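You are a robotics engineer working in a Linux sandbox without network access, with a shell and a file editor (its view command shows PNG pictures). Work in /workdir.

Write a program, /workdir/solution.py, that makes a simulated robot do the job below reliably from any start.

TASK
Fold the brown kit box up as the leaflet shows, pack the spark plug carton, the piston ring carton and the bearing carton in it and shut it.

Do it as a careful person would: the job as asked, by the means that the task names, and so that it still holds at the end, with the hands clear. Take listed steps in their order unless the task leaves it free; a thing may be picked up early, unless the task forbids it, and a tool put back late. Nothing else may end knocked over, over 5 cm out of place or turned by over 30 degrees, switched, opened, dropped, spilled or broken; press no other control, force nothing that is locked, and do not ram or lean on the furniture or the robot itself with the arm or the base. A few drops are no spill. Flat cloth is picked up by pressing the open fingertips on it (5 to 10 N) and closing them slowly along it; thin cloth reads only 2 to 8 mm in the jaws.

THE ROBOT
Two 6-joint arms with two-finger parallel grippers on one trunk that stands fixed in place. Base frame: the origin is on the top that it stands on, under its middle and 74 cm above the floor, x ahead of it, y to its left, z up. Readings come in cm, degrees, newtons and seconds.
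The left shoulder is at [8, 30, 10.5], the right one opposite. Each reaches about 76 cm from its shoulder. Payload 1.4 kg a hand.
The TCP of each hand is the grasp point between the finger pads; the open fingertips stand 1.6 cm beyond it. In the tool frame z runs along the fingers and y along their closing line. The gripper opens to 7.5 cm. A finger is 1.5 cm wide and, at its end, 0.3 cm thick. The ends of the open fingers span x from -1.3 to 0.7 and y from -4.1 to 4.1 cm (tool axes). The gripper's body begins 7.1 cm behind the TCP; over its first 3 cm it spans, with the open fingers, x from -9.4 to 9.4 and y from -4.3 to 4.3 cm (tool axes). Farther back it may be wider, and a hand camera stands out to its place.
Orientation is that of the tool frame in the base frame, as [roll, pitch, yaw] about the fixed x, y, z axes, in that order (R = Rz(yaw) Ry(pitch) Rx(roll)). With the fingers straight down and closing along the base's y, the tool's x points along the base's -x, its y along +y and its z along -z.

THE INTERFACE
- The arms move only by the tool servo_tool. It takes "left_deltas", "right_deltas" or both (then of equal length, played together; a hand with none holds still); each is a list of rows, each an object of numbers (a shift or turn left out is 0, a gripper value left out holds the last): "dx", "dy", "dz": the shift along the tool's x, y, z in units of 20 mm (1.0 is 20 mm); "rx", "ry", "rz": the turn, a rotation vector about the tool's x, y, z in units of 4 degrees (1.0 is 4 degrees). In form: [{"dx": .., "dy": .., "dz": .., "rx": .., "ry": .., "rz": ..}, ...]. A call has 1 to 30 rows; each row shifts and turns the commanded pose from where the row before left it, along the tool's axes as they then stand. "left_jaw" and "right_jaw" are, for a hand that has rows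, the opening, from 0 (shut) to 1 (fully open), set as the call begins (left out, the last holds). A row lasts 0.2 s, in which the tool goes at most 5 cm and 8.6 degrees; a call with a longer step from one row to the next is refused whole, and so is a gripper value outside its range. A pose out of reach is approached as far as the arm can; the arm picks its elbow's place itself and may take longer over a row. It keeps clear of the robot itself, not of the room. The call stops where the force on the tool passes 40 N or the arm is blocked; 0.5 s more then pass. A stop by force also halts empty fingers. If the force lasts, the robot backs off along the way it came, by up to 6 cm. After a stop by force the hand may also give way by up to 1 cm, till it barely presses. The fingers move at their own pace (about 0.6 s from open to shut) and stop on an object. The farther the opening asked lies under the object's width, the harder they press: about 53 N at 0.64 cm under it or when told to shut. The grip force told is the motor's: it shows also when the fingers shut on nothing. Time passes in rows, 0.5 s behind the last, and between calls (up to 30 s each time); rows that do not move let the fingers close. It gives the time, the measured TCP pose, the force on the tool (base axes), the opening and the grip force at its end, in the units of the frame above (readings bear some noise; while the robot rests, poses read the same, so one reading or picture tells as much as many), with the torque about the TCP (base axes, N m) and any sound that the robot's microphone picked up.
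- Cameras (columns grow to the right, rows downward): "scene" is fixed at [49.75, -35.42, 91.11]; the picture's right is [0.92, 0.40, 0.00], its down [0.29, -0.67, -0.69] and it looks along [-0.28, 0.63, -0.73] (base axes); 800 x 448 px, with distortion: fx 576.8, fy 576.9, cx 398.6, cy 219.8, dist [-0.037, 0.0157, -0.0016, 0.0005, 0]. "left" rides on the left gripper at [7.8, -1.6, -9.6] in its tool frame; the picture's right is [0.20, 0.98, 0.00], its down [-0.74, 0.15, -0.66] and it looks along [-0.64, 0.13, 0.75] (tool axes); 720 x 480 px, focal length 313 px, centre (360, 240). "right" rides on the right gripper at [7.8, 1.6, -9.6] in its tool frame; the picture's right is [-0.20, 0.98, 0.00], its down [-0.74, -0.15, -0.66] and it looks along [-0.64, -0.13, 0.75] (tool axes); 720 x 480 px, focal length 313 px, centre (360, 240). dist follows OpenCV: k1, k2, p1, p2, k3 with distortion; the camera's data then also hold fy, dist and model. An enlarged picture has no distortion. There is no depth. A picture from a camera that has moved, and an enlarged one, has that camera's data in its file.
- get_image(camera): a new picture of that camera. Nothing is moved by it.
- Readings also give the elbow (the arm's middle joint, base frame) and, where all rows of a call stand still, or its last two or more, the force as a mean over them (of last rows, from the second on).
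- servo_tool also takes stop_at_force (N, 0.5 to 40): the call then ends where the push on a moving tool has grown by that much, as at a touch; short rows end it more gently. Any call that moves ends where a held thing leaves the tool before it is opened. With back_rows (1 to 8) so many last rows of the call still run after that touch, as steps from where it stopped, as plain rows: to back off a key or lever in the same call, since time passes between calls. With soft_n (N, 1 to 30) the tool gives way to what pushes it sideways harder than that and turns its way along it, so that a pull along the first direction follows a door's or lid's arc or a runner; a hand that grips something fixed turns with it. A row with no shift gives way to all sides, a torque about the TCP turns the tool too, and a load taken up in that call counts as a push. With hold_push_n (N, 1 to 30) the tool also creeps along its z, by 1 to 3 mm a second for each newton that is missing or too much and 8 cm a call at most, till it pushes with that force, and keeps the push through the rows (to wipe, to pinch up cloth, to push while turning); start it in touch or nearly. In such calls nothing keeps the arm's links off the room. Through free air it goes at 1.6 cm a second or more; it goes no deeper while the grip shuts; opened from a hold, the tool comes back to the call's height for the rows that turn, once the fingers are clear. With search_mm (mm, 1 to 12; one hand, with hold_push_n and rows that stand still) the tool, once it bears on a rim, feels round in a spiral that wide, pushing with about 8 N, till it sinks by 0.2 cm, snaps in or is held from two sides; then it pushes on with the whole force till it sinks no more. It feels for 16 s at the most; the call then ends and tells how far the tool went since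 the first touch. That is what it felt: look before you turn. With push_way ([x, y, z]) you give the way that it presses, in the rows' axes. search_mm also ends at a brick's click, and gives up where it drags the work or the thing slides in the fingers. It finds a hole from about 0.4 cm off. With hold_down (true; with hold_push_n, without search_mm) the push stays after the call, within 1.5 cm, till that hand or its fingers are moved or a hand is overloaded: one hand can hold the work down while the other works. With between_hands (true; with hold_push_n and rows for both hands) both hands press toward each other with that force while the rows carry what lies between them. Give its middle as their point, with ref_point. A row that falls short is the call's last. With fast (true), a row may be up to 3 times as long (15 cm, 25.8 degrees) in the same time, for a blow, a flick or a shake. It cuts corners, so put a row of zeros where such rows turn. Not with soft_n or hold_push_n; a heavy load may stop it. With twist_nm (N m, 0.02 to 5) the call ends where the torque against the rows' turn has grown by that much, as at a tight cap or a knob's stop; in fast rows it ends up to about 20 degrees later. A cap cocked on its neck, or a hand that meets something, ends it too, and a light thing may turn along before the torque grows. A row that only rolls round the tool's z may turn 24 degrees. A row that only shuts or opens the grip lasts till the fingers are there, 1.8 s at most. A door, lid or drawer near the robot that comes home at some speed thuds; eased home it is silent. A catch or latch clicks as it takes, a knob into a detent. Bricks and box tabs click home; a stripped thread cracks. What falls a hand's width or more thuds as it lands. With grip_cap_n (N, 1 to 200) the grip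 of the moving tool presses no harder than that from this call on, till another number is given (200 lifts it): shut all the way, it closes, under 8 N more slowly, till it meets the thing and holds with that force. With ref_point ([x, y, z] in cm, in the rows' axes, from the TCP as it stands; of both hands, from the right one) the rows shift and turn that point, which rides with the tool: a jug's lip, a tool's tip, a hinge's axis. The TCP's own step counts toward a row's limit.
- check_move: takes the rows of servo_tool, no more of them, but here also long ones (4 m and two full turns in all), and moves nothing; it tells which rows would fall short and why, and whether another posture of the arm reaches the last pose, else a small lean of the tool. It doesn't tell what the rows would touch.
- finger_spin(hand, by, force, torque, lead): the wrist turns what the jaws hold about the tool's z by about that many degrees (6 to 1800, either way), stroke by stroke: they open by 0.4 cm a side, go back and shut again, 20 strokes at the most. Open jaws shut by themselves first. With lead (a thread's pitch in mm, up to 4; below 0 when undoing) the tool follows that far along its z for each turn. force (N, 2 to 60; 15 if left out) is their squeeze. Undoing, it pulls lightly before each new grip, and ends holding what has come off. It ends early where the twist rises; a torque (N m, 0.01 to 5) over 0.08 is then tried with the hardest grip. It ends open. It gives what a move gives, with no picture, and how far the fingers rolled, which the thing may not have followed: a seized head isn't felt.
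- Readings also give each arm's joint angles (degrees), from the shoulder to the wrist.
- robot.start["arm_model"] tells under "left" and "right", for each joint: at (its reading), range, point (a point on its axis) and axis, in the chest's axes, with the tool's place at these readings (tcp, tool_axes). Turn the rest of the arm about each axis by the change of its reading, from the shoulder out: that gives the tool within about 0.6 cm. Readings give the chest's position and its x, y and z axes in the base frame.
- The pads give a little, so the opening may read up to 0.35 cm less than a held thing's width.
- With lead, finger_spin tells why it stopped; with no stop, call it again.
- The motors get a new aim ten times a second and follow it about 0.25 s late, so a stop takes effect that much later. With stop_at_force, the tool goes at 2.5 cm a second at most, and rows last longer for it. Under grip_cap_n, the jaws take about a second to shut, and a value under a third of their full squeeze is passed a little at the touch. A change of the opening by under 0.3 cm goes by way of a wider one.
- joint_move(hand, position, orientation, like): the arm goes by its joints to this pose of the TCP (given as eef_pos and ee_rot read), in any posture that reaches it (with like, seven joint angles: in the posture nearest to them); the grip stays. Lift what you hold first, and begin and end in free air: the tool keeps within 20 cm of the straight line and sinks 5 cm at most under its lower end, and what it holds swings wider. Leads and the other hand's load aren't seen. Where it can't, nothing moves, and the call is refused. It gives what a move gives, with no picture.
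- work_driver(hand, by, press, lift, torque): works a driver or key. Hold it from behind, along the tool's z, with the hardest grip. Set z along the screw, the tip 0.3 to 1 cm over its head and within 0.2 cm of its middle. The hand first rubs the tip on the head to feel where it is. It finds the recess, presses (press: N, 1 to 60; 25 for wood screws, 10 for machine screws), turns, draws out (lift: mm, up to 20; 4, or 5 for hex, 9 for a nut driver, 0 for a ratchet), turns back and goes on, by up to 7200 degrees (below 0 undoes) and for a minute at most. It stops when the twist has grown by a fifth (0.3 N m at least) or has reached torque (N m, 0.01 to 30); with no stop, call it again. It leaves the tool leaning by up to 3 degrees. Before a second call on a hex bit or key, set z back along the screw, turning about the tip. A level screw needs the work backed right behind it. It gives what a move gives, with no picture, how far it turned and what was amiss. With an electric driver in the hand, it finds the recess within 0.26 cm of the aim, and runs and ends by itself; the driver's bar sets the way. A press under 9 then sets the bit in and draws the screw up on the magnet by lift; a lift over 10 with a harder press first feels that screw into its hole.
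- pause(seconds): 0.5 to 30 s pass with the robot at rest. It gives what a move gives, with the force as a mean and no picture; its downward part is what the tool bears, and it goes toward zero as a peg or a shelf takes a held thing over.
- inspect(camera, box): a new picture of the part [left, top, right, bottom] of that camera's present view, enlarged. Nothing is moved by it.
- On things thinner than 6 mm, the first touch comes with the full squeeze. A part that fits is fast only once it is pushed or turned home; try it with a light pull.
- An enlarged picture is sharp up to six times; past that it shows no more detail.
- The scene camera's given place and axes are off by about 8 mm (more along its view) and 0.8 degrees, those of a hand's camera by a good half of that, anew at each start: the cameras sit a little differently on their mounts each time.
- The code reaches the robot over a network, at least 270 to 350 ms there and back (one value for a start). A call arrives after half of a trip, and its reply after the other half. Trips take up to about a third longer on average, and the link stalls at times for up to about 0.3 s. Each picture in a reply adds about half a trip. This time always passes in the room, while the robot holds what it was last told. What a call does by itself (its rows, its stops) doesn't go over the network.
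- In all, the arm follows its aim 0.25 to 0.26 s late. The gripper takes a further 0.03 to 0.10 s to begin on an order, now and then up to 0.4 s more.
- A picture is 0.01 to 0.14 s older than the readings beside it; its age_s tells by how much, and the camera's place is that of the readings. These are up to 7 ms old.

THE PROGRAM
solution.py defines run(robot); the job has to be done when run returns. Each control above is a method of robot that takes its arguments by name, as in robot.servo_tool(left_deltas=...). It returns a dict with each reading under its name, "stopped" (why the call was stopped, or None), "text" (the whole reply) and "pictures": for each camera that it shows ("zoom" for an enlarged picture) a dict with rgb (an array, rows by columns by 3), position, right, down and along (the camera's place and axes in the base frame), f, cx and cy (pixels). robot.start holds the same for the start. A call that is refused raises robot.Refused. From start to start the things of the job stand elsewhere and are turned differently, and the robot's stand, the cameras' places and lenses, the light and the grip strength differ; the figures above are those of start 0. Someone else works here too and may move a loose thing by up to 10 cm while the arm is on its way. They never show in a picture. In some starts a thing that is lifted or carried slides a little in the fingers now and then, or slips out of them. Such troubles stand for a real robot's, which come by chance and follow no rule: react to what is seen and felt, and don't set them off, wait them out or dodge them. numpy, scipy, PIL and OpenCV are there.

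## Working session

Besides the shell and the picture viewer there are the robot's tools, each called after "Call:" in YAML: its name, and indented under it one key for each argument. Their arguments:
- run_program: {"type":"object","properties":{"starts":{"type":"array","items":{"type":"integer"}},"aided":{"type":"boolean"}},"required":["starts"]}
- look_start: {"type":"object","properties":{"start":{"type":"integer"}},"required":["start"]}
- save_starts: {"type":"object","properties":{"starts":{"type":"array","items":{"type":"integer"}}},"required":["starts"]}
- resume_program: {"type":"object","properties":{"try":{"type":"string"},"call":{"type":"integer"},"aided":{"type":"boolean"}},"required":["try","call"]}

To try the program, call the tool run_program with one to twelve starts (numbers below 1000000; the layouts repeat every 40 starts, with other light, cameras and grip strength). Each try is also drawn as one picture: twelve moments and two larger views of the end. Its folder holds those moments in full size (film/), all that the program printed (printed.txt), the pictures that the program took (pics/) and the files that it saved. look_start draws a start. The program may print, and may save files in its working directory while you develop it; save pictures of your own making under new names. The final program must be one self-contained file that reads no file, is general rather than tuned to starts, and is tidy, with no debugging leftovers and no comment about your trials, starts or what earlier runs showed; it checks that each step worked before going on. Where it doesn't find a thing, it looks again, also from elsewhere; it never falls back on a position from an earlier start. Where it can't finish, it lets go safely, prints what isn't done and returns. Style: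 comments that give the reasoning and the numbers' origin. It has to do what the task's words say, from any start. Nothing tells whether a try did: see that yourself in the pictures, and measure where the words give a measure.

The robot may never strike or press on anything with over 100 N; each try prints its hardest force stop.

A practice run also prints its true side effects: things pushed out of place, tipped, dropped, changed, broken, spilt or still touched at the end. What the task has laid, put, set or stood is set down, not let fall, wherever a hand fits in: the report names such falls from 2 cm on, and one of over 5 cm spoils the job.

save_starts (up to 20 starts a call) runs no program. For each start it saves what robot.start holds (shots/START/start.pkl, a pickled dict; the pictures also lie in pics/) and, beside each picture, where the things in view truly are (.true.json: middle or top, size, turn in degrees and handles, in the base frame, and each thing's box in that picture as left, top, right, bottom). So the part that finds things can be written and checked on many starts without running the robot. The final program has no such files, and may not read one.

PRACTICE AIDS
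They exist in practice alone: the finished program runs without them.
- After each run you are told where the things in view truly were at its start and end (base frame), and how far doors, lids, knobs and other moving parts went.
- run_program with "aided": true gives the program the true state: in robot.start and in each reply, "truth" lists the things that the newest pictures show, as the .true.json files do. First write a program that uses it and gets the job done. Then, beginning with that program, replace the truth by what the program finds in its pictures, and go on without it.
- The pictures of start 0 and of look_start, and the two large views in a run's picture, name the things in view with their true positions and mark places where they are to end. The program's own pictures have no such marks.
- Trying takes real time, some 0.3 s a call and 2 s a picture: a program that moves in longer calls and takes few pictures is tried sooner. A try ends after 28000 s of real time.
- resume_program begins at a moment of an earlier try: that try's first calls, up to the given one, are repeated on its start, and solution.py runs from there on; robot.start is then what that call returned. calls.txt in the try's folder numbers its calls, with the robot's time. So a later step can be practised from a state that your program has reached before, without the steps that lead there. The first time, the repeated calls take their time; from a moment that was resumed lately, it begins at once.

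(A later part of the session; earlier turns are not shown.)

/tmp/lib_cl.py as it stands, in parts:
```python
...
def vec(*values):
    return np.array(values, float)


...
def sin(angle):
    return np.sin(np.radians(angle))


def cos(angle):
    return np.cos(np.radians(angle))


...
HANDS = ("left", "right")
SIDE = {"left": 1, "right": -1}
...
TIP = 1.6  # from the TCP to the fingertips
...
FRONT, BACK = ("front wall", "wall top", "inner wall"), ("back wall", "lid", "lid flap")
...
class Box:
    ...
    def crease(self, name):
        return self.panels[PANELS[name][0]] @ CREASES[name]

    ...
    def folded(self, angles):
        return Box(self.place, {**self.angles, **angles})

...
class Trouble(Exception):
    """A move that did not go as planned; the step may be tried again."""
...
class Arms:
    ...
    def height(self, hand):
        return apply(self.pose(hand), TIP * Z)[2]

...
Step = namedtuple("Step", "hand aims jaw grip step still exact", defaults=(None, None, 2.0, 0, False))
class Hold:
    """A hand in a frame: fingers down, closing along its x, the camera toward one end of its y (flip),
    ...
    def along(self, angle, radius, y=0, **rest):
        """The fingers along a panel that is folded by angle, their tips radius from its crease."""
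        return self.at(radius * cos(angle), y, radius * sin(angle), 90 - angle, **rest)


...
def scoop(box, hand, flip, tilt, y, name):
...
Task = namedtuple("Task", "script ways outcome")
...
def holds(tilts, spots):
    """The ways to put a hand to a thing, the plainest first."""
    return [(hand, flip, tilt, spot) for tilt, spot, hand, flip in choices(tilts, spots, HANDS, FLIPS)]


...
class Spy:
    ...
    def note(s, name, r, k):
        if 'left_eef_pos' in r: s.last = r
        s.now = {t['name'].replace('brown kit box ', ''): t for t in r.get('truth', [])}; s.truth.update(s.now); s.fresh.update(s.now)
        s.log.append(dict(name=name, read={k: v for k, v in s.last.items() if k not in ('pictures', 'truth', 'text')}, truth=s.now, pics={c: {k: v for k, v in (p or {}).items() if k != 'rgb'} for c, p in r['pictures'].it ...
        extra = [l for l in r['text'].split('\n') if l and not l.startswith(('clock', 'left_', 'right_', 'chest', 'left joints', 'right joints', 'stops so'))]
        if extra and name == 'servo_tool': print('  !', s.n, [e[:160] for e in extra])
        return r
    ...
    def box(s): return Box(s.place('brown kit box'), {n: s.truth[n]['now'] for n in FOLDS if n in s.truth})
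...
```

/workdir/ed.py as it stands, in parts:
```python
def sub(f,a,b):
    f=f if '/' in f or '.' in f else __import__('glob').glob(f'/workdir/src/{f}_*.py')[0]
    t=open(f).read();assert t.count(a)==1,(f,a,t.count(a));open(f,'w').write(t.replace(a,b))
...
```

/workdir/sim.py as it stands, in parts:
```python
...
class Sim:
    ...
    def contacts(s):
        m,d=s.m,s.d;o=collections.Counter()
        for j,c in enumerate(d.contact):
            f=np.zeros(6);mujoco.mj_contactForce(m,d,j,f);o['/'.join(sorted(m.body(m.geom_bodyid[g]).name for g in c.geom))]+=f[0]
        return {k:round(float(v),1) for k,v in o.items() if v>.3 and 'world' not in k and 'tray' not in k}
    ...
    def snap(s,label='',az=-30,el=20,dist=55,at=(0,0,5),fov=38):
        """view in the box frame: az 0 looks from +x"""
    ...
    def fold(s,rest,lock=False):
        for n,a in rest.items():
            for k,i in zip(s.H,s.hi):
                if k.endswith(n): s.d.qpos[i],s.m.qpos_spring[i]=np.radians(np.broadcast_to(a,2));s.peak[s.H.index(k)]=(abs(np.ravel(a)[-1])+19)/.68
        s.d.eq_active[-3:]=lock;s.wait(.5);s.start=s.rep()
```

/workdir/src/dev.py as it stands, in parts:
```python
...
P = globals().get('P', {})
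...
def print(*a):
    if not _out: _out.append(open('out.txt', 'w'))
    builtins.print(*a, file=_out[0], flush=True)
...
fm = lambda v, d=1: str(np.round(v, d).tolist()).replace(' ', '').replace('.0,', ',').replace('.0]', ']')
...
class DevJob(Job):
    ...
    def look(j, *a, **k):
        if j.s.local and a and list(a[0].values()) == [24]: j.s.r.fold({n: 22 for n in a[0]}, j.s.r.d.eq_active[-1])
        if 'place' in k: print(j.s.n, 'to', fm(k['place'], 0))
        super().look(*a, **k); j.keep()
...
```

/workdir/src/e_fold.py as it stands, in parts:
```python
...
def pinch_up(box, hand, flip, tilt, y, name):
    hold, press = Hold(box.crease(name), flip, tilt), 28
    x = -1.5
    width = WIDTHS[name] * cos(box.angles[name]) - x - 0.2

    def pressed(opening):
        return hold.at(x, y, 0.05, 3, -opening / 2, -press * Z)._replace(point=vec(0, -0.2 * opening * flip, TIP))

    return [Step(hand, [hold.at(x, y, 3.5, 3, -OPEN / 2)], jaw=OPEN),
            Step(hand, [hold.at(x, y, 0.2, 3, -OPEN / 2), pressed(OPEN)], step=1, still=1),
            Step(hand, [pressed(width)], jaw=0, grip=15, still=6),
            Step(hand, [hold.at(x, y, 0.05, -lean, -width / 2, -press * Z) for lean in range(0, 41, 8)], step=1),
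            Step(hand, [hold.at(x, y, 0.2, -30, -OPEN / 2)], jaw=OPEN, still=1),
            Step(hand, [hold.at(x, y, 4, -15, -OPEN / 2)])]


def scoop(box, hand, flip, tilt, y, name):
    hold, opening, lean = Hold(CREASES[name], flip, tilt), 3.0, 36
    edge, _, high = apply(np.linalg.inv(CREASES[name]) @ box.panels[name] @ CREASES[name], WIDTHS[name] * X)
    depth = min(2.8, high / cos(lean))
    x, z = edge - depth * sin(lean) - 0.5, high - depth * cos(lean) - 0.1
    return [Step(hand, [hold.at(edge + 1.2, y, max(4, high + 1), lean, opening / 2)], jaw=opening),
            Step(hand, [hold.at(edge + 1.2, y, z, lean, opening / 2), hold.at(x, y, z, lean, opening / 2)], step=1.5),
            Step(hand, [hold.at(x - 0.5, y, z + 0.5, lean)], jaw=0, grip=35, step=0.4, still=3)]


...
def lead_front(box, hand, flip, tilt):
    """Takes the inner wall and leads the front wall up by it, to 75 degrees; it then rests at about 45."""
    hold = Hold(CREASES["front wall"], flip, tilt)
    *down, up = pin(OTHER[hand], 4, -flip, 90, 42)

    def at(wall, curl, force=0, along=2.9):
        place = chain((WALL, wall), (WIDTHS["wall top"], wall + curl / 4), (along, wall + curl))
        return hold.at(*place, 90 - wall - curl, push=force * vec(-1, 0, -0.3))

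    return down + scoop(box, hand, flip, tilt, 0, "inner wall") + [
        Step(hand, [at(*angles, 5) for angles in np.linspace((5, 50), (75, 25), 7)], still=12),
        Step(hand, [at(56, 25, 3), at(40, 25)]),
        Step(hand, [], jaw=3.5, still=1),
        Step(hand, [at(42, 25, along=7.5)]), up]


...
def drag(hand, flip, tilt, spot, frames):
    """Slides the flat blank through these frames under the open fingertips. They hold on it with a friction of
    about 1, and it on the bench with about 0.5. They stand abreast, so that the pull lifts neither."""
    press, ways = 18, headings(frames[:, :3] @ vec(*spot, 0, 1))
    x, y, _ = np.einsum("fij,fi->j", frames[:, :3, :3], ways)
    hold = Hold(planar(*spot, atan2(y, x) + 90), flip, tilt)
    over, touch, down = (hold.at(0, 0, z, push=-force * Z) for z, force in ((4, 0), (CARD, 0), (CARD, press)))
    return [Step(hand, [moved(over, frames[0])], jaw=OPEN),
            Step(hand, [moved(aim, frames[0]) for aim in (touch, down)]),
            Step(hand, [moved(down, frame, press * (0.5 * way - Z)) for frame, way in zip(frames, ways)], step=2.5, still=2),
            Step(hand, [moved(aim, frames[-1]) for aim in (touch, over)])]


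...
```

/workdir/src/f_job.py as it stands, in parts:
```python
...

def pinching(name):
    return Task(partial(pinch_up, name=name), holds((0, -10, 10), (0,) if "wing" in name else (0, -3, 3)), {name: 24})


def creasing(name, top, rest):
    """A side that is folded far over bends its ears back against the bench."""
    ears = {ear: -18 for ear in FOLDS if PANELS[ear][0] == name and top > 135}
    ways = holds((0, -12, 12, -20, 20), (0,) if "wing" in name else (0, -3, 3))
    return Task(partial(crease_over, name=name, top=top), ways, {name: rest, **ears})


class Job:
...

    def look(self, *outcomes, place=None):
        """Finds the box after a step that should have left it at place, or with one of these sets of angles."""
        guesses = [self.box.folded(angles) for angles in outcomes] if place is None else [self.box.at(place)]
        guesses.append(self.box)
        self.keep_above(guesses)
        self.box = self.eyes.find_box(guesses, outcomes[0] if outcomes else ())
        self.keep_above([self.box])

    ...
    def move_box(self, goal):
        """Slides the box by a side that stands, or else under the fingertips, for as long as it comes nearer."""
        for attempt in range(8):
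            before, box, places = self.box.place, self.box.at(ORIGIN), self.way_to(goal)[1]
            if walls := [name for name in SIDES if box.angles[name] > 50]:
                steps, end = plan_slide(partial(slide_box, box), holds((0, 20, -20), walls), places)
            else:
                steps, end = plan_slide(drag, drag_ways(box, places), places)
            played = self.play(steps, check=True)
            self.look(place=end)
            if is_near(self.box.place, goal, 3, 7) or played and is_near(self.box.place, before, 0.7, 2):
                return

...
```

```bash
cd /workdir && cat sim.py | head -150; cat lj.py; cat mk
```

```text
"""local replica: python3 sim.py START [solution.py]"""
import mujoco,numpy as np,json,glob,sys,os,runpy,cv2,pickle,collections
from scipy.spatial.transform import Rotation as Rot
from kin import ik,fk
import plan
S=lambda *a:' '.join('%.6f'%(v/100) for v in np.ravel(a))
SD={'left':1,'right':-1}
def model(box,tray,mu=.8,mf=1.,kc=.02):
    meshes=[];H={}
    def prism(name,P,o):
        P=np.array(P,float)-o
        if len(P)==2: return f'<geom name="{name}" class="card" type="box" pos="{S(*P.mean(0),0)}" size="{S(*abs(P[1]-P[0])/2,.15)}"/>'
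        meshes.append(f'<mesh name="{name}" vertex="{S([[*p,z] for p in P for z in(-.15,.15)])}"/>');return f'<geom name="{name}" class="card" type="mesh" mesh="{name}"/>'
    def panel(name,o,po,axis,P,length,kids=''):
        H[name]=length
        return f'<body name="{name}" pos="{S(o[0]-po[0],o[1]-po[1],0)}"><joint name="{name}" axis="{axis}" stiffness="{kc*length}" damping="{.0004*length}" armature="{3e-6*length}" frictionloss="{.048*kc*length}" solimpfriction=".999 .9999 .001" solreffriction=".004 1" range="-90 178"/>{prism(name,P,o)}{kids}</body>'
    b=''.join(prism(f'base{i}',P,(0,0)) for i,P in enumerate(([(-9.15,-6.03),(9.15,6.9)],[(-9.15,-6.9),(9.15,-6.48)])));wings=''
    for n,s in(('left',-1),('right',1)):
        o=(9.15*s,0)
        ears=''.join(panel(f'{n} {m} ear',(9.15*s,6.57*t),o,f'{t} 0 0',np.array([(10,6.57),(9.4,7.3),(9.4,12.55),(13.25,12.55),(14.3,10.55),(14.3,6.57)])*(s,t),4.9) for m,t in(('front',-1),('back',1)))
        b+=panel(n+' side',o,(0,0),f'0 {-s} 0',[(9.15*s,-6.57),(14.46*s,6.57)],13.1,ears)
        wings+=panel(n+' lid wing',(8.68*s,18),(0,12.22),f'0 {-s} 0',np.array([(8.7,12.9),(10.3,13.7),(11.7,15.2),(13.2,17.8),(13.2,22.55),(8.7,24.3)])*(s,1),11.4)
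    b+=panel('front wall',(0,-6.9),(0,0),'-1 0 0',[(-9.25,-6.9),(9.25,-12.21)],18.4,panel('wall top',(0,-12.21),(0,-6.9),'-1 0 0',[(-8.85,-12.21),(8.85,-12.88)],17.7,panel('inner wall',(0,-12.88),(0,-12.21),'-1 0 0',[(-8.82,-12.88),(8.82,-12.88),(8.55,-17.95),(-8.55,-17.95)],17.6,''.join(prism(f'tab{k}',[(3.3*k,-17.95),(6.75*k,-18.25)],(0,-12.88)) for k in(1,-1)))))
    b+=panel('back wall',(0,6.9),(0,0),'1 0 0',[(-9.15,6.9),(9.15,12.22)],18.3,panel('lid',(0,12.22),(0,6.9),'1 0 0',[(-8.68,12.22),(8.68,25.02)],17.6,wings+panel('lid flap',(0,25.02),(0,12.22),'1 0 0',[(-8.2,25.02),(8.2,25.02),(7.05,29.5),(-7.05,29.5)],16.4)))
    w=f'<body name="base" pos="{S(box[0],box[1],.15)}" euler="0 0 {box[2]}"><freejoint name="base"/>{b}</body>'
    rim=''.join(f'<geom type="box" pos="{S(x,y,.5)}" size="{S(a,c,.5)}" mass=".02" rgba=".2 .2 .2 1"/>' for x,y,a,c in((6.35,0,.15,12.5),(-6.35,0,.15,12.5),(0,12.35,6.5,.15),(0,-12.35,6.5,.15)))
    w+=f'<body name="spares tray" pos="{S(tray[0],tray[1],0)}" euler="0 0 {tray[2]}"><freejoint/><geom type="box" pos="0 0 .002" size=".065 .125 .002" mass=".1" rgba=".2 .2 .2 1"/>{rim}</body>'
    a=np.radians(tray[2])
    for n,y,sz,c in(('spark plug',8.2,(8.6,2.2,2.2),'1 1 0'),('piston ring',.4,(5.6,5.6,1.7),'0 0 1'),('bearing',-8,(4.4,3.4,2),'0 1 0')):
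        w+=f'<body name="{n} carton" pos="{S(tray[0]-y*np.sin(a),tray[1]+y*np.cos(a),.4+sz[2]/2)}" euler="0 0 {tray[2]}"><freejoint/><geom type="box" size="{S(np.array(sz)/2)}" mass=".06" rgba="{c} 1"/></body>'
    eq=act=''
    for k in(1,-1): meshes.append(f'<mesh name="f{k}" vertex="{S([(x,k*y,1.6-z) for x,t,z in((.6,.3,0),(-.6,.3,0),(.7,1.7,5.6),(-5.6,1,5.6),(-2,2,5.6),(.7,2.2,8.7),(-6.5,2.2,8.7)) for y in(0,t)])}"/>')
    for h,s in SD.items():
        def link(i,pos,ax,m,com,fr,kids):
            sp=''.join(f'<geom class="arm" size="{S(p[3])}" pos="{S(p[:3]*(1,s,1)+((4.4,0,16.6) if i==6 else 0))}"/>' for p in plan.P[plan.L==i] if not(i==6 and p[2]>-6))
            return f'<body name="{h}{i}" pos="{S(pos)}" gravcomp="1"><joint name="{h}{i}" axis="{ax}" armature="{.032 if i<4 else .002}" frictionloss="{fr}" damping="{5 if i<4 else 1.5}" solimpfriction=".99 .999 .001"/><inertial pos="{S(com)}" mass="{m}" diaginertia=".001 .001 .001"/>{sp}{kids}</body>'
        f=''.join(f'<body name="{h} finger{k}" pos=".044 0 .166" gravcomp="1"><joint name="{h}f{k}" type="slide" axis="0 {k} 0" range="0 .0375" armature="1" damping="30" solreflimit=".005 1"/><geom class="arm" type="mesh" mesh="f{k}" mass=".07" priority="2" friction="{mf} .003" condim="4" rgba=".3 .3 .35 1"/></body>' for k in(1,-1))
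        e=np.radians(13.76)
        w+=link(1,(6,30*s,10.5),'0 0 1',.3,(0,0,0),.45,link(2,(2,0,0),'0 1 0',1.4,(0,0,13),.7,link(3,(0,0,26.4),'0 1 0',1,(-5,0,12),.8,link(4,(-25.23*np.sin(e),0,25.23*np.cos(e)),'0 1 0',.45,(-4,0,6),.1,link(5,(0,0,7.4),'-1 0 0',.4,(0,0,1),.06,link(6,(0,0,0),'0 0 1',.6,(0,0,7),.05,f))))))
        eq+=f'<joint joint1="{h}f1" joint2="{h}f-1" solref=".004 1" solimp=".99 .999 .001"/>'
        act+=''.join(f'<position joint="{h}{i}" kp="{80 if i<4 else 10}"/>' for i in range(1,7))+f'<position joint="{h}f1" kp="30000" kv="300" forcerange="-80 80"/>'
    eq+=''.join(f'<joint name="{n}" joint1="{n}" polycoef="1.5708 0 0 0 0" active="false" solref=".005 1" solimp=".99 .999 .001"/>' for n in('front wall','wall top','inner wall'))
    xml=f'''<mujoco><option timestep=".002" cone="elliptic" impratio="10" integrator="implicitfast" noslip_iterations="2"><flag multiccd="enable"/></option><default><geom friction=".4" solref=".005 1" solimp=".98 .999 .001" contype="1" conaffinity="3"/><default class="card"><geom density="200" friction="{mu}" rgba=".8 .6 .35 1"/></default><default class="arm"><geom contype="2" conaffinity="0" rgba=".7 .7 .8 1"/></default></default>
<asset>{''.join(meshes)}</asset><worldbody><geom type="plane" size="1 1 1" priority="1" rgba=".5 .55 .5 1"/><geom class="arm" type="cylinder" size=".022 .3" pos="0 0 .31"/>{w}</worldbody><equality>{eq}</equality><actuator>{act}</actuator></mujoco>'''
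    return mujoco.MjModel.from_xml_string(xml),H
def layout(n):
    T={}
    for f in glob.glob(f'/workdir/shots/{n%40}/pics/*.true.json'):
        for t in json.load(open(f))['things']: T[t['name']]=t
    g=lambda k:(*T[k]['centre'][:2],T[k]['yaw']) if k in T else (25,45,0)
    return g('brown kit box'),g('spares tray')
class Sim:
    class Refused(Exception):pass
    def __init__(s,box,tray,err=0,seed=0,**k):
        s.m,s.len=model(box,tray,**k);s.H=list(s.len);s.kc=k.get('kc',.02);s.peak=np.zeros(len(s.H));m=s.m;s.ji=[m.joint(n).id for n in s.H];s.d=d=mujoco.MjData(m);s.hi=np.array([m.joint(n).qposadr[0] for n in s.H]);s.rng=np.random.default_rng(seed)
        s.qi={h:[m.joint(f'{h}{i}').qposadr[0] for i in range(1,7)] for h in SD};s.ci={'left':0,'right':7};s.cmd={};s.jaw={h:1 for h in SD}
        s.off={h:s.rng.normal(0,1,3)*err*(1,1,.6) if 0 else s.rng.normal(0,1,3)*err*np.array([1,1,.6]) for h in SD}
        for h in SD:
            s.cmd[h]=fk(np.array([.5,25.3,76.8,78.6,89.6,.6]),SD[h]);d.qpos[s.qi[h]]=d.ctrl[s.ci[h]:s.ci[h]+6]=s.toq(s.cmd[h],h)
            d.joint(h+'f1').qpos=d.joint(h+'f-1').qpos=d.ctrl[s.ci[h]+6]=.0375
        s.frames=[];s.touch=collections.Counter();s.snd='';s.worst=9;s.wait(.1);s.start=s.rep()
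    def toq(s,T,h):
        T=T.copy();T[:3,3]+=s.off[h];q=np.radians(ik(T,SD[h])[0]);k=SD[h];return np.array([-q[0]*k,q[1],q[2],q[3],k*(q[4]-np.pi/2),-k*q[5]])
    def read(s,h):
        q=np.degrees(s.d.qpos[s.qi[h]]);k=SD[h];q=np.array([-q[0]*k,q[1],q[2],q[3],90+k*q[4],-k*q[5]]);T=fk(q,k);T[:3,3]-=s.off[h];return T,q
    def wait(s,t,goal={}):
        m,d=s.m,s.d;n=max(1,round(t/.02));c0=d.ctrl.copy()
        for i in range(n):
            for h in SD:
                c=s.ci[h]
                if h in goal: d.ctrl[c:c+6]=c0[c:c+6]+(goal[h]-c0[c:c+6])*(i+1)/n
                x=d.joint(h+'f1').qpos[0];lim=m.actuator_forcerange[c+6,1]/30000+.0012
                d.ctrl[c+6]=np.clip(d.ctrl[c+6]+np.clip((s.jaw[h]*.0375 if s.jaw[h] else -.003)-d.ctrl[c+6],-.0012,.0012),x-lim,x+lim)
            mujoco.mj_step(m,d,10)
            a=np.degrees(d.qpos[s.hi]);r=np.degrees(m.qpos_spring[s.hi])
            s.peak=np.maximum(s.peak,abs(a));el=19+.32*np.maximum(s.peak,28);Ty=s.kc*.575*np.array([s.len[n] for n in s.H])*(1+.25*np.clip((70-s.peak)/40,0,1))
            r=r+np.maximum(a-el-r,0)*.01;r=np.where(a>-12,np.clip(r,a-el*1.15,np.maximum(a+16,0)),np.minimum(r,a+28))
            m.qpos_spring[s.hi]=np.radians(r);m.jnt_stiffness[s.ji]=Ty/np.radians(el)
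            if not s.__dict__.get('clicked'):
                g=lambda n:np.degrees(d.joint(n).qpos[0]);f,t,w=g('front wall'),g('wall top'),g('inner wall')
                if f>83 and f+t+w>267 and t>78: s.clicked=1;s.snd='\nsound: click'
            if i%5==4:
                for j,c in enumerate(d.contact):
                    f=np.zeros(6);mujoco.mj_contactForce(m,d,j,f);a,b=sorted(m.body(m.geom_bodyid[g]).name for g in c.geom)
                    if (a[-1].isdigit() and 'finger' not in a or b[-1].isdigit() and 'finger' not in b) and f[0]>.05: s.touch[a,b]=max(s.touch[a,b],round(float(f[0]),1))
    def contacts(s):
        m,d=s.m,s.d;o=collections.Counter()
        for j,c in enumerate(d.contact):
            f=np.zeros(6);mujoco.mj_contactForce(m,d,j,f);o['/'.join(sorted(m.body(m.geom_bodyid[g]).name for g in c.geom))]+=f[0]
        return {k:round(float(v),1) for k,v in o.items() if v>.3 and 'world' not in k and 'tray' not in k}
    def rep(s,text=''):
        m,d=s.m,s.d;r=dict(stopped=None,clock=d.time,pictures={},truth=[])
        if s.touch: text+='\nARM TOUCH '+str(dict(s.touch));s.touch.clear()
        r['text']='clock'+text+s.snd;s.snd=''
        for h in SD:
            T,q=s.read(h);jp,jr=np.zeros((2,3,m.nv));mujoco.mj_jac(m,d,jp,jr,T[:3,3]/100,m.body(h+'6').id);dof=[m.joint(f'{h}{i}').dofadr[0] for i in range(1,7)];c=s.ci[h]
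            F=-np.linalg.solve(np.r_[jp,jr][:,dof].T,d.actuator_force[c:c+6])
            r.update({h+'_eef_pos':T[:3,3].round(2).tolist(),h+'_ee_rot':Rot.from_matrix(T[:3,:3]).as_euler('xyz',degrees=True).round(1).tolist(),h+'_contact_force':F[:3].round(1).tolist(),h+'_ft_torque':F[3:].round(2).tolist(),h+'_opening':round(float(d.joint(h+'f1').qpos[0])*200,2),h+'_grasp_force':round(abs(float(d.actuator_force[c+6]))/2,1),h+'_joint angles':np.insert(q,2,0).tolist()})
        for n in['base','spares tray','spark plug carton','piston ring carton','bearing carton']:
            R=d.body(n).xmat.reshape(3,3);r['truth'].append(dict(name=n.replace('base','brown kit box'),centre=(d.body(n).xpos*100).round(1).tolist(),yaw=round(float(np.degrees(np.arctan2(R[1,0],R[0,0])))),tilt=round(float(np.degrees(np.arccos(min(1,R[2,2])))))))
        r['truth']+=[dict(name='brown kit box '+n,now=round(float(np.degrees(d.qpos[i])),1)) for n,i in zip(s.H,s.hi)]
        return r
    def servo_tool(s,**k):
        hs=[h for h in SD if h+'_deltas' in k];s.wait(.15);text='';worst=(.5,'')
        for h in hs:
            s.jaw[h]=k.get(h+'_jaw',s.jaw[h])
            if 'grip_cap_n' in k: s.m.actuator_forcerange[s.ci[h]+6]=np.array([-2,2])*min(42,k['grip_cap_n'])
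        assert len(k[hs[0]+'_deltas'])<=30
        for i in range(len(k[hs[0]+'_deltas'])):
            for h in hs:
                r=k[h+'_deltas'][i];D=np.eye(4);D[:3,3]=[2*r.get(a,0) for a in('dx','dy','dz')];v=[4*r.get(a,0) for a in('rx','ry','rz')];D[:3,:3]=Rot.from_rotvec(v,degrees=True).as_matrix()
                if np.linalg.norm(v)>8.6 or np.linalg.norm(D[:3,3])>5: raise s.Refused('row too long')
                s.cmd[h]=s.cmd[h]@D;mg,q=plan.margins([s.cmd[h]],SD[h]);ap=plan.apart([s.cmd['left']],[s.cmd['right']])[0]
                worst=min(worst,(min(mg.min(),ap),f'\nTIGHT {h} row {i} q{q[0].round()} joint,reach,own {mg[0].round(1)} apart {ap:.1f}'))
                if mg[0,:2].min()<0: text='\n'+h+' hand out of reach'
            if text:
                for h in hs: s.cmd[h]=s.read(h)[0]
                break
            s.wait(.2,{h:s.toq(s.cmd[h],h) for h in hs})
        s.wait(.25);r=s.rep(text+worst[1]);s.wait(.15);return r
    def pause(s,seconds): s.wait(min(seconds,2));return s.rep()
    def get_image(s,camera): s.wait(.2);return dict(s.rep(),pictures={camera:None})
    def check_move(s,**k): return dict(text='every row is in reach')
    def snap(s,label='',az=-30,el=20,dist=55,at=(0,0,5),fov=38):
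        """view in the box frame: az 0 looks from +x"""
        m,d=s.m,s.d;R=d.body('base').xmat.reshape(3,3);yaw=np.arctan2(R[1,0],R[0,0]);a,e=np.radians(az)+yaw,np.radians(el);w,h=320,240
        u=-np.array([np.cos(a)*np.cos(e),np.sin(a)*np.cos(e),np.sin(e)]);p=d.body('base').xpos+Rot.from_euler('z',yaw).apply(at)/100-u*dist/100
        rt=np.cross(u,[0,0,1]);rt/=np.linalg.norm(rt);dn=np.cross(u,rt);f=w/2/np.tan(np.radians(fov/2));xx,yy=np.meshgrid(np.arange(w)-w/2,np.arange(h)-h/2)
        V=(u+xx[...,None]*rt/f+yy[...,None]*dn/f).reshape(-1,3);g=np.zeros(w*h,'i4');D=np.zeros(w*h);N=np.zeros(w*h*3)
        for i in range(m.ngeom): n=m.body(m.geom_bodyid[i]).name;m.geom_group[i]=3 if n[-1] in'12345' and 'finger' not in n or m.geom_type[i]==5 else 0
        mujoco.mj_multiRay(m,d,p,V.ravel(),np.array([1,1,1,0,0,0],'u1'),1,-1,g,D,N,w*h,10)
        im=(m.geom_rgba[g,2::-1]*(.55+.45*N.reshape(-1,3)@(-u*.4+rt*.45+[0,0,.7]))[:,None]*255).clip(0,255).reshape(h,w,3).astype('u1');g=g.reshape(h,w)
        im[1:][g[1:]!=g[:-1]]=0;im[:,1:][g[:,1:]!=g[:,:-1]]=0;im=np.ascontiguousarray(im);cv2.putText(im,label,(3,14),0,.45,(0,255,255),1);s.frames.append(im)
    def film(s):
        F=s.frames
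        if F: F=F+[F[0]*0]*(-len(F)%4);cv2.imwrite('/workdir/v/a.png',np.vstack([np.hstack(F[i:i+4]) for i in range(0,len(F),4)]))
    def fold(s,rest,lock=False):
        for n,a in rest.items():
            for k,i in zip(s.H,s.hi):
                if k.endswith(n): s.d.qpos[i],s.m.qpos_spring[i]=np.radians(np.broadcast_to(a,2));s.peak[s.H.index(k)]=(abs(np.ravel(a)[-1])+19)/.68
        s.d.eq_active[-3:]=lock;s.wait(.5);s.start=s.rep()
"""lj.py LAYOUTS [k=v ...]: the whole job on the replica; logs in /tmp/lj/N/out.txt"""
import sys,os,runpy,subprocess,time,multiprocessing as mp
os.environ['OMP_NUM_THREADS']=os.environ['OPENBLAS_NUM_THREADS']='1'
sys.path.insert(0,'/workdir');import sim
P={k:eval(v) for k,v in (a.split('=',1) for a in sys.argv[2:])}
S=f'/tmp/lj{os.getpid()}.py';subprocess.run(['/workdir/mk','',P.get('x','/dev/null'),S])
def one(n):
    d=f'/tmp/lj/{n}';os.makedirs(d,exist_ok=True);os.chdir(d);t=time.time()
    b,tr=sim.layout(n)
    if tr==(25,45,0): tr=(26,b[1]+35,40)
    g=runpy.run_path(S,dict(P=dict(P,n=n),Sim=sim.Sim));r=g['setup']() if 'setup' in g else sim.Sim(b,tr,err=P.get('err',0),seed=n);g['run'](r);r.film()
    L=open('out.txt').read();return f'{n} {time.time()-t:.0f}s '+' '.join(f'{k}:{L.count(k)}' for k in('move box',' > ','Backing','TOUCH','TIGHT') if k in L)+' '+' '.join(l[:400 if l[0]!='E' else 14] for l in L.split('\n') if l.startswith(('TROUBLE','RES') if 'RES' in L else ('DONE','TROUBLE','END')))
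N=eval(sys.argv[1])
with mp.Pool(2,maxtasksperchild=1) as p:
    for o in p.imap(one,N): print(o,flush=True)
#!/bin/bash
# mk 'P dict' [exp.py] [out]: development build;  mk final
cd /workdir
if [ "$1" = final ]; then cat src/[a-g]_*.py > solution.py; else (cat src/[a-g]_*.py; echo "P = {**globals().get('P', {}), **dict($1)}"; cat src/dev.py ${2:-/dev/null}) > ${3:-solution.py}; fi
```

```bash
cd /workdir && cp -r src old/src10 && cat ed.py
python3 - <<'E'
from ed import *
sub('e','''    depth = min(2.8, high / cos(lean))
    x, z = edge - depth * sin(lean) - 0.5, high - depth * cos(lean) - 0.1
    return [Step(hand, [hold.at(edge + 1.2, y, max(4, high + 1), lean, opening / 2)], jaw=opening),
            Step(hand, [hold.at(edge + 1.2, y, z, lean, opening / 2), hold.at(x, y, z, lean, opening / 2)], step=1.5),
            Step(hand, [hold.at(x - 0.5, y, z + 0.5, lean)], jaw=0, grip=35, step=0.4, still=3)]''','''    low = 0.3 * high
    touch = edge - (high - low) * sin(lean) / cos(lean)

    def at(x, z):
        return hold.at(x, y, z, lean, opening / 2)

    return [Step(hand, [at(edge + 1, max(4, high + 1))], jaw=opening),
            Step(hand, [at(edge + 1, low)], step=1.5, exact=True),
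            Step(hand, [at(touch - 0.3, low), at(touch - 1, low + 0.8)], step=0.6),
            Step(hand, [hold.along(90 - lean, 2.3, y)], jaw=0, grip=35, step=0.6, still=4)]''')
sub('e','hold, press = Hold(box.crease(name), flip, tilt), 28','hold, press = Hold(box.crease(name), flip, tilt), 25')
sub('e','vec(0, -0.2 * opening * flip, TIP)','vec(0, -0.24 * opening * flip, TIP)')
sub('e','press, ways = 18, headings','press, ways = 14, headings')
sub('f','''    return Task(partial(pinch_up, name=name), holds((0, -10, 10), (0,) if "wing" in name else (0, -3, 3)), {name: 24})''','''    return Task(partial(pinch_up, name=name), holds((0, -10, 10), edge_spots(name)), {name: 24})''')
sub('f','''holds((0, -12, 12, -20, 20), (0,) if "wing" in name else (0, -3, 3))''','''holds((0, -12, 12, -20, 20), edge_spots(name))''')
sub('f','''def pinching(name):''','''def edge_spots(name):
    """Where along its crease a panel has a straight edge for the fingers, clear of the inner wall's tabs."""
    reach = 0.5 if "wing" in name else 1.8 if name == "inner wall" else 3
    return 0, -reach, reach


def pinching(name):''')
E
cat /tmp/lj_a.txt | head -20; ls x
```

```text
def sub(f,a,b):
    f=f if '/' in f or '.' in f else __import__('glob').glob(f'/workdir/src/{f}_*.py')[0]
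    t=open(f).read();assert t.count(a)==1,(f,a,t.count(a));open(f,'w').write(t.replace(a,b))
def put(f,a,b,new):
    f=f if '/' in f or '.' in f else __import__('glob').glob(f'/workdir/src/{f}_*.py')[0]
    t=open(f).read();assert t.count(a)==1,(f,a,t.count(a));i=t.index(a);j=t.index(b,i) if b else len(t);open(f,'w').write(t[:i]+new+t[j:])
24 327s move box:7  > :14 DONE END clock 543 
2 339s move box:8  > :12 TOUCH:3 DONE END clock 530 
ear.py
lib.py
lid.py
lid2.py
lid3.py
lid4.py
lid5.py
r1.py
r10.py
r11.py
r12.py
r13.py
r14.py
r2.py
r3.py
r4.py
r5.py
r6.py
r7.py
r8.py
r9.py
roll.py
roll2.py
roll3.py
scoop.py
side.py
sv.py
t.py
tip.py
trace.py
```

```bash
cd /workdir && python3 - <<'E'
from ed import *
sub('e','def scoop(box, hand, flip, tilt, y, name):','def scoop(box, hand, flip, tilt, y, name, radius=2.5):')
sub('e','hold.along(90 - lean, 2.3, y)]','hold.along(90 - lean, radius, y)]')
sub('e','scoop(box, hand, flip, tilt, 0, "inner wall")','scoop(box, hand, flip, tilt, 0, "inner wall", 3.5)')
sub('f','''    def look(self, *outcomes, place=None):
        """Finds the box after a step that should have left it at place, or with one of these sets of angles."""
        guesses = [self.box.folded(angles) for angles in outcomes] if place is None else [self.box.at(place)]
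        guesses.append(self.box)''','''    def look(self, *outcomes, places=()):
        """Finds the box after a step that should have left it with one of these sets of angles, or at one of these places."""
        guesses = [*map(self.box.folded, outcomes), *map(self.box.at, places), self.box]''')
sub('f','''            self.look(place=end)
            if is_near''','''            self.look(places=[end] if played else [(before + end) / 2, end])
            if is_near''')
sub('f','self.look(place=end)','self.look(places=[end])')
sub('src/dev.py',"""if 'place' in k: print(j.s.n, 'to', fm(k['place'], 0))""","""if 'places' in k: print(j.s.n, 'to', fm(k['places'][-1], 0))""")
E
cat > x/late.py <<'E'
def setup():
    k=P.get('side',-1) if P['n']%2 else -P.get('side',-1)
    r=Sim((26,-4*k,-11 if k<0 else -169),(29.5,31*k,-90),err=P.get('err',0),seed=P['n'])
    r.fold({'side':88,'ear':92,'front wall':90,'wall top':90,'inner wall':90},True);r.clicked=1
    if P['first']>4: r.fold({'wing':93,'flap':60},True)
    return r
def exp(s,a,j):
    j.tray_home=vec(27,5*-SIDE[j.tray_hand],-160)
E
(timeout 570 python3 lj.py [101,102] first=4 x="'x/late.py'"); ./ol :101 :102
```

```text
[:101] == 4 fold the lid's wings and flap call 13 clock 20; 13 > pinch_up rlw L 1 10 -0.5 2.3; 22 [25.1,3.8,-10] rlw=22; 22 MB [28,-8,28]; 30 to [28,-8,28]; 32 [28.3,-8.8,28]; 32 > crease_over rlw L 1 -20 0 3.9; 44 [29.8,-9.5,30] rlw=62; 44 > crease_over rlw L 1 -12 -0.5 2.8; 55 [29.1,-10.1,31] rlw=80; 55 > crease_over rlw L 1 0 0 3.5; 66 [28.6,-10.8,32] rlw=80; 66 MB [30,-10,20]; 74 to [30,-10,20]; 76 [30.4,-8.9,20]; 76 > crease_over rlw L 1 -12 0 3.6; 87 [29.7,-9.3,20] rlw=82; 87 > crease_over rlw L 1 0 0.5 2.9; 98 [29.2,-9.9,21] rlw=83; 98 > pinch_up llw L -1 -10 0.5 2.4; 108 [30,-10,20] llw=22; 108 MB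 [34,-10,4]; 115 to [34,-10,4]; 117 [35.5,-9.3,4]; 117 MB [34,-10,4]; 124 to [34,-10,4]; 126 [34.3,-10.3,4]; 126 > crease_over llw L -1 0 0 3.5; 138 [34.2,-10.5,2] llw=58; 138 MB [24,-10,-20]; 146 to [24,-10,-20]; 148 [24.3,-10,-19]; 148 > crease_over llw R 1 -20 0.5 1.0; 159 [25.6,-9.9,-20] llw=78; 159 MB [32,-6,36]; 166 to [32,-6,36]; 168 [32.6,-5.6,36]; 168 > crease_over llw L -1 0 0.5 2.5; !174 ["ARM TOUCH {('left4', 'right back ear'): 13.3}"]; !176 ["ARM TOUCH {('left4', 'right back ear'): 1.5}"]; 180 [33.5,-5.4,35] llw=80; 180 MB [32,-6,36]; 188 to [32,-6,36]; 190 [32.1,-5.8,36]; 190 > crease_over llw L -1 0 0.5 2.6; 202 [33.1,-5.9,35] llw=81; 202 MB [32,-6,36]; 210 to [32,-6,36]; 212 [32.2,-5.7,36]; 212 > crease_over llw L -1 0 0.5 2.5; 224 [33.1,-5.9,35] llw=90; 224 MB [32,-2,12]; 232 to [32,-2,12]; 234 [32.7,-0.6,13]; 234 > pinch_up lf L 1 0 0 2.5; 243 [32.9,-1.4,14] lf=22; 243 > crease_over lf L 1 0 -3 4.4; 255 [33,-1.5,14] lf=60; == 5 pack the spark plug carton call 255 clock 520; 257 yellow [37.7,-31,-90]; 258 [33.1,-1.5,14]; 263 yellow [37.7,-31,-90]; 280 yellow [32.3,1.9,14]; == 6 pack the piston ring carton call 280 clock 556; 282 blue [29.9,-31,-90]; 284 [33.5,-1.3,15]; 289 blue [29.9,-31,-90]; 307 blue [30.4,-3.8,105]; == 7 pack the bearing carton call 307 clock 594; 309 green [21.5,-31,-90]; 311 [33.5,-1.3,15]; 316 green [21.5,-31,-90]; 334 green [36.9,-1.7,105]; == 8 shut the lid call 334 clock 634; 334 MB [32,-4,4]; 341 to [32,-4,4]; 343 [31.7,-4.6,3]; 343 > shut_lid  L 1 -20 1 0 2.6; 365 [33.6,-16,12] bw=34 lid=10 lf=73; 365 MB [32,-12,4]; 373 to [32,-12,4]; 376 [32.6,-11.2,5]; 376 > shut_lid  L 1 -20 1 -20 2.6; !386 ['TIGHT R row 1 q[  -7.   13.   95.   88.   48. -112.] joint,reach,own [ 0.1 12.5 15.6] apart 12.8']; 395 [34.4,-16.5,9] bw=34 lid=17 lf=73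; 395 MB [34,-12,4]; 403 to [34,-12,4]; 406 [34.6,-11.4,4]; 406 > shut_lid  L 1 -20 1 -20 2.6; 425 [35.4,-15.5,17] bw=35 lid=26 lf=73; 425 MB [34,-12,4]; 432 to [34,-12,4]; 435 [34.7,-11,5]; 435 > shut_lid  L 1 -20 1 -20 2.6; 454 [35.2,-14.6,17] bw=36 lid=27 lf=73
[:102] == 4 fold the lid's wings and flap call 13 clock 20; 13 > pinch_up llw R -1 -10 0.5 2.4; 22 [24.9,-4,-168] llw=22; 22 MB [16,6,-148]; 30 to [16,6,-148]; 32 [15.4,6.7,-147]; 32 > crease_over llw L 1 -20 0 3.6; 46 [16.1,6.4,-149] llw=62; 46 > crease_over llw L 1 -20 -0.5 1.8; 57 [15.4,6,-151] llw=77; 57 > crease_over llw L 1 -12 0.5 1.9; 68 [14.6,5.5,-152] llw=79; 68 MB [22,12,-180]; 75 to [22,12,-180]; 77 [21.6,12.1,-179]; 77 > crease_over llw R -1 12 0 3.1; 88 [20.7,12.1,-179] llw=85; 88 MB [22,10,-164]; 95 to [22,10,-164]; 97 [21.2,9.9,-163]; 97 > pinch_up rlw L -1 10 0 3.7; 107 [21,9.9,-162] rlw=22; 107 MB [32,10,-180]; 114 to [32,10,-180]; 116 [32.9,10.1,180]; 116 > crease_over rlw R 1 0 0 3.3; 129 [32.7,10.2,-178] rlw=60; 129 MB [24,10,-164]; 137 to [24,10,-164]; 139 [24.2,9.9,-165]; 139 > crease_over rlw L -1 20 0.5 1.1; 150 [25.4,10,-164] rlw=77; 150 MB [32,8,148]; 157 to [32,8,-212]; 159 [32.7,8.3,148]; 159 > crease_over rlw R 1 0 -0.5 2.4; 171 [33.6,8.4,149] rlw=82; 171 MB [32,8,148]; 179 to [32,8,148]; 181 [32.8,7.6,148]; 181 > crease_over rlw R 1 0 -0.5 2.2; 193 [33.7,7.7,149] rlw=83; 193 MB [32,8,148]; 201 to [32,8,148]; 203 [32.3,8,148]; 203 > crease_over rlw R 1 0 -0.5 2.4; 215 [33.3,8,149] rlw=84; 215 MB [32,4,172]; 223 to [32,4,172]; 225 [32.6,2.8,171]; 225 > pinch_up lf R -1 10 0 3.8; 234 [32.5,3.7,172] lf=22; 234 > crease_over lf R -1 0 0 4.5; 246 [32,4,172] lf=62; == 5 pack the spark plug carton call 246 clock 483; 248 yellow [37.7,31,-90]; 250 [32,4,172]; 255 yellow [37.7,31,-90]; 271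 yellow [31.6,0.5,172]; == 6 pack the piston ring carton call 271 clock 519; 273 blue [29.9,31,-90]; 275 [32.3,3.8,172]; 280 blue [29.9,31,-90]; 296 blue [35.6,4.9,-98]; == 7 pack the bearing carton call 296 clock 554; 298 green [21.5,31,-90]; 300 [32.3,3.8,172]; 305 green [21.5,31,-90]; 322 green [28.8,5.7,82]; == 8 shut the lid call 322 clock 591; 322 > shut_lid  R -1 0 -1 0 2.1; 344 [33.2,6.3,172] bw=88 lid=92 lf=88; == 9 put the tray back call 344 clock 643; 346 black [29.5,31,-90]  z -0.0 0; 352 to [33,-22,172]; 354 [31.8,-20.8,172]; 357 to [32,-33,172]; 360 [31.5,-32.3,172]; 360 MT [27,-5,-160]; 369 black [26.8,-5.1,-160]  z -0.0 0
```

```bash
cd /workdir && cat x/trace.py; cat > x/shut.py <<'E'
def setup():
    r=Sim(P['at'],(29.5,31*P.get('k',-1),-90),err=P.get('err',0),seed=P['n'])
    r.fold({'side':88,'ear':92,'front wall':90,'wall top':90,'inner wall':90,'wing':P.get('wing',90),'flap':60},True);r.clicked=1
    return r
def exp(s,a,j):
    r=s.r;o=r.servo_tool
    def sv(**k):
        x=o(**k);s.note('x',x,{});s.log.pop();b=s.box()
        if min(a.height(h) for h in HANDS)<14 and len(r.frames)<20 and P.get('v',1): r.snap(str(s.n+1),az=0,el=15,dist=75,at=(0,5,6));print(s.n+1,[h[0] for h in HANDS if h+'_deltas' in k],fm(b.place),s.truth['brown kit box']['tilt'],[round(b.angles[n]) for n in BACK],r.contacts())
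        return x
    r.servo_tool=sv
    global attempts
    def attempts(c,t):
        yield 0
        raise Trouble(t)
E
python3 lj.py [101] first=8 last=8 x="'x/shut.py'" at=31.7,-4.6,3; cat /tmp/lj/101/out.txt | sed 's/finger/f/g; s/right/R/g; s/left/L/g'
```

```text
def trace(s,a,names,frame=None,snap=None):
    mv=a.move
    def move(hand,*k,**kw):
        mv(hand,*k,**kw)
        for h in [hand]:
            if not s.local: s.get_image(camera=h)
            b=s.box();F=np.linalg.inv(b.crease(frame) if frame else b.frame);T=F@a.pose(h);o=a.opening(h)
            print('  ',s.n,h[0],fm(apply(T,[(0,-o/2,TIP),(0,o/2,TIP)]),2),'o',o,'F',fm(F[:3,:3]@s.last[h+'_contact_force'],0),fm(b.place),*['%s=%.0f'%(short(n),b.angles[n]) for n in names],s.r.contacts() if s.local else '')
            if snap and s.local and a.height(h)<8: s.r.snap(str(s.n),**snap)
    a.move=move
101 30s  > :1 DONE END clock 78 l
== 8 shut the lid call 13 clock 20
13 > shut_lid  L 1 -20 1 0 room 2.6
14 ['r'] [31.9,-4.7,4] 0 [0, 0, 59] {'L front ear/wall top': 5.8, 'inner wall/L front ear': 2.9, 'R front ear/wall top': 514.5, 'inner wall/R front ear': 275.4}
15 ['r'] [31.9,-4.7,4] 0 [0, 0, 59] {'L front ear/wall top': 4.2, 'inner wall/L front ear': 2.1, 'R front ear/wall top': 514.5, 'inner wall/R front ear': 275.5}
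16 ['r'] [31.9,-4.6,4] 0 [0, 0, 59] {'L front ear/wall top': 3.7, 'R front ear/wall top': 464.6, 'R f-1/wall top': 14.6}
17 ['l'] [31.9,-4.6,4] 0 [0, 0, 59] {'front wall/L front ear': 0.6, 'L front ear/wall top': 1.3, 'front wall/R front ear': 34.1, 'R front ear/wall top': 972.4, 'R f-1/wall top': 15.3}
18 ['l'] [31.9,-4.6,4] 0 [0, 0, 59] {'front wall/L front ear': 1.1, 'L front ear/wall top': 2.0, 'front wall/R front ear': 59.0, 'R front ear/wall top': 983.0, 'R f-1/wall top': 14.6}
19 ['l'] [32.1,-4.5,4] 0 [55, 36, 74] {'front wall/R front ear': 93.4, 'R front ear/wall top': 975.8, 'R f-1/wall top': 15.4, 'L f1/lid flap': 1.5}
20 ['l'] [32.1,-4.5,3] 0 [11, 3, 65] {'front wall/R front ear': 172.8, 'R front ear/wall top': 1170.9, 'R f-1/wall top': 14.0}
21 ['l'] [32.1,-4.4,4] 0 [13, 3, 65] {'front wall/L front ear': 0.3, 'L front ear/wall top': 0.8, 'front wall/R front ear': 100.0, 'R front ear/wall top': 1207.9, 'R f-1/wall top': 14.5}
22 ['l'] [32,-4.3,4] 0 [90, 43, 64] {'back wall/L back ear': 1.3, 'front wall/R front ear': 147.0, 'R front ear/wall top': 1143.8, 'back wall/R back ear': 2.2, 'R f-1/wall top': 15.0, 'L f1/lid': 2.8}
23 ['r'] [32.2,-4.9,4] 0 [90, 40, 64] {'back wall/L back ear': 0.6, 'front wall/R front ear': 145.6, 'R front ear/wall top': 1066.3, 'back wall/R back ear': 1.4, 'L f1/lid': 2.4}
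24 ['l'] [32.6,-6.9,3] 0 [90, 46, 64] {'back wall/L back ear': 0.6, 'front wall/R front ear': 141.7, 'R front ear/wall top': 1018.3, 'L f1/lid': 2.8}
25 ['r'] [32.6,-6.9,3] 0 [90, 46, 64] {'back wall/L back ear': 0.7, 'front wall/R front ear': 149.6, 'R front ear/wall top': 1036.9, 'L f1/lid': 2.6}
26 ['r'] [32.6,-6.9,3] 0 [90, 47, 64] {'back wall/L back ear': 0.7, 'front wall/R front ear': 148.5, 'R front ear/wall top': 1042.8, 'L f1/lid': 2.6}
27 ['r'] [32.6,-6.9,3] 0 [90, 47, 64] {'back wall/L back ear': 0.7, 'front wall/R front ear': 151.5, 'R front ear/wall top': 1044.8, 'L f1/lid': 2.6}
28 ['r'] [32.5,-6.5,3] 0 [80, 64, 98] {'front wall/R front ear': 152.0, 'R front ear/wall top': 1065.7, 'L f1/lid': 3.9, 'lid flap/R f1': 3.2}
29 ['l'] [32.6,-6.6,3] 0 [90, 71, 111] {'front wall/R front ear': 168.0, 'R front ear/wall top': 723.8, 'lid/R back ear': 2.9, 'R f-1/wall top': 4.4, 'L f1/lid': 11.1, 'lid flap/R f1': 2.6, 'lid flap/R f-1': 3.4}
30 ['r'] [32.7,-7.2,3] 0 [85, 80, 93] {'L back ear/L lid wing': 0.9, 'front wall/R front ear': 34.0, 'R front ear/wall top': 64.9, 'R back ear/R lid wing': 1.2, 'inner wall/lid flap': 2.7, 'L f1/lid': 5.5}
31 ['l'] [32.6,-6.8,3] 0 [88, 95, 84] {'base/lid flap': 4.7, 'L back ear/lid': 11.9, 'lid/R back ear': 8.3, 'inner wall/lid flap': 2.4, 'L f1/lid': 9.1}
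32 ['l'] [32.5,-6.7,3] 0 [88, 95, 84] {'L back ear/lid': 10.3, 'lid/R back ear': 7.3, 'inner wall/lid flap': 2.0}
33 ['r'] [32.5,-6.7,3] 0 [88, 95, 84] {'L back ear/lid': 8.3, 'lid/R back ear': 6.4, 'inner wall/lid flap': 2.0}
35 look [32.5,-6.7,3] bw=88 lid=95 lf=84
DONE
END clock 78 lfe=90 lbe=92 ls=90 llw=90 rfe=90 rbe=90 rs=90 rlw=90 iw=90 wt=90 fw=90 lf=84 lid=95 bw=88
```

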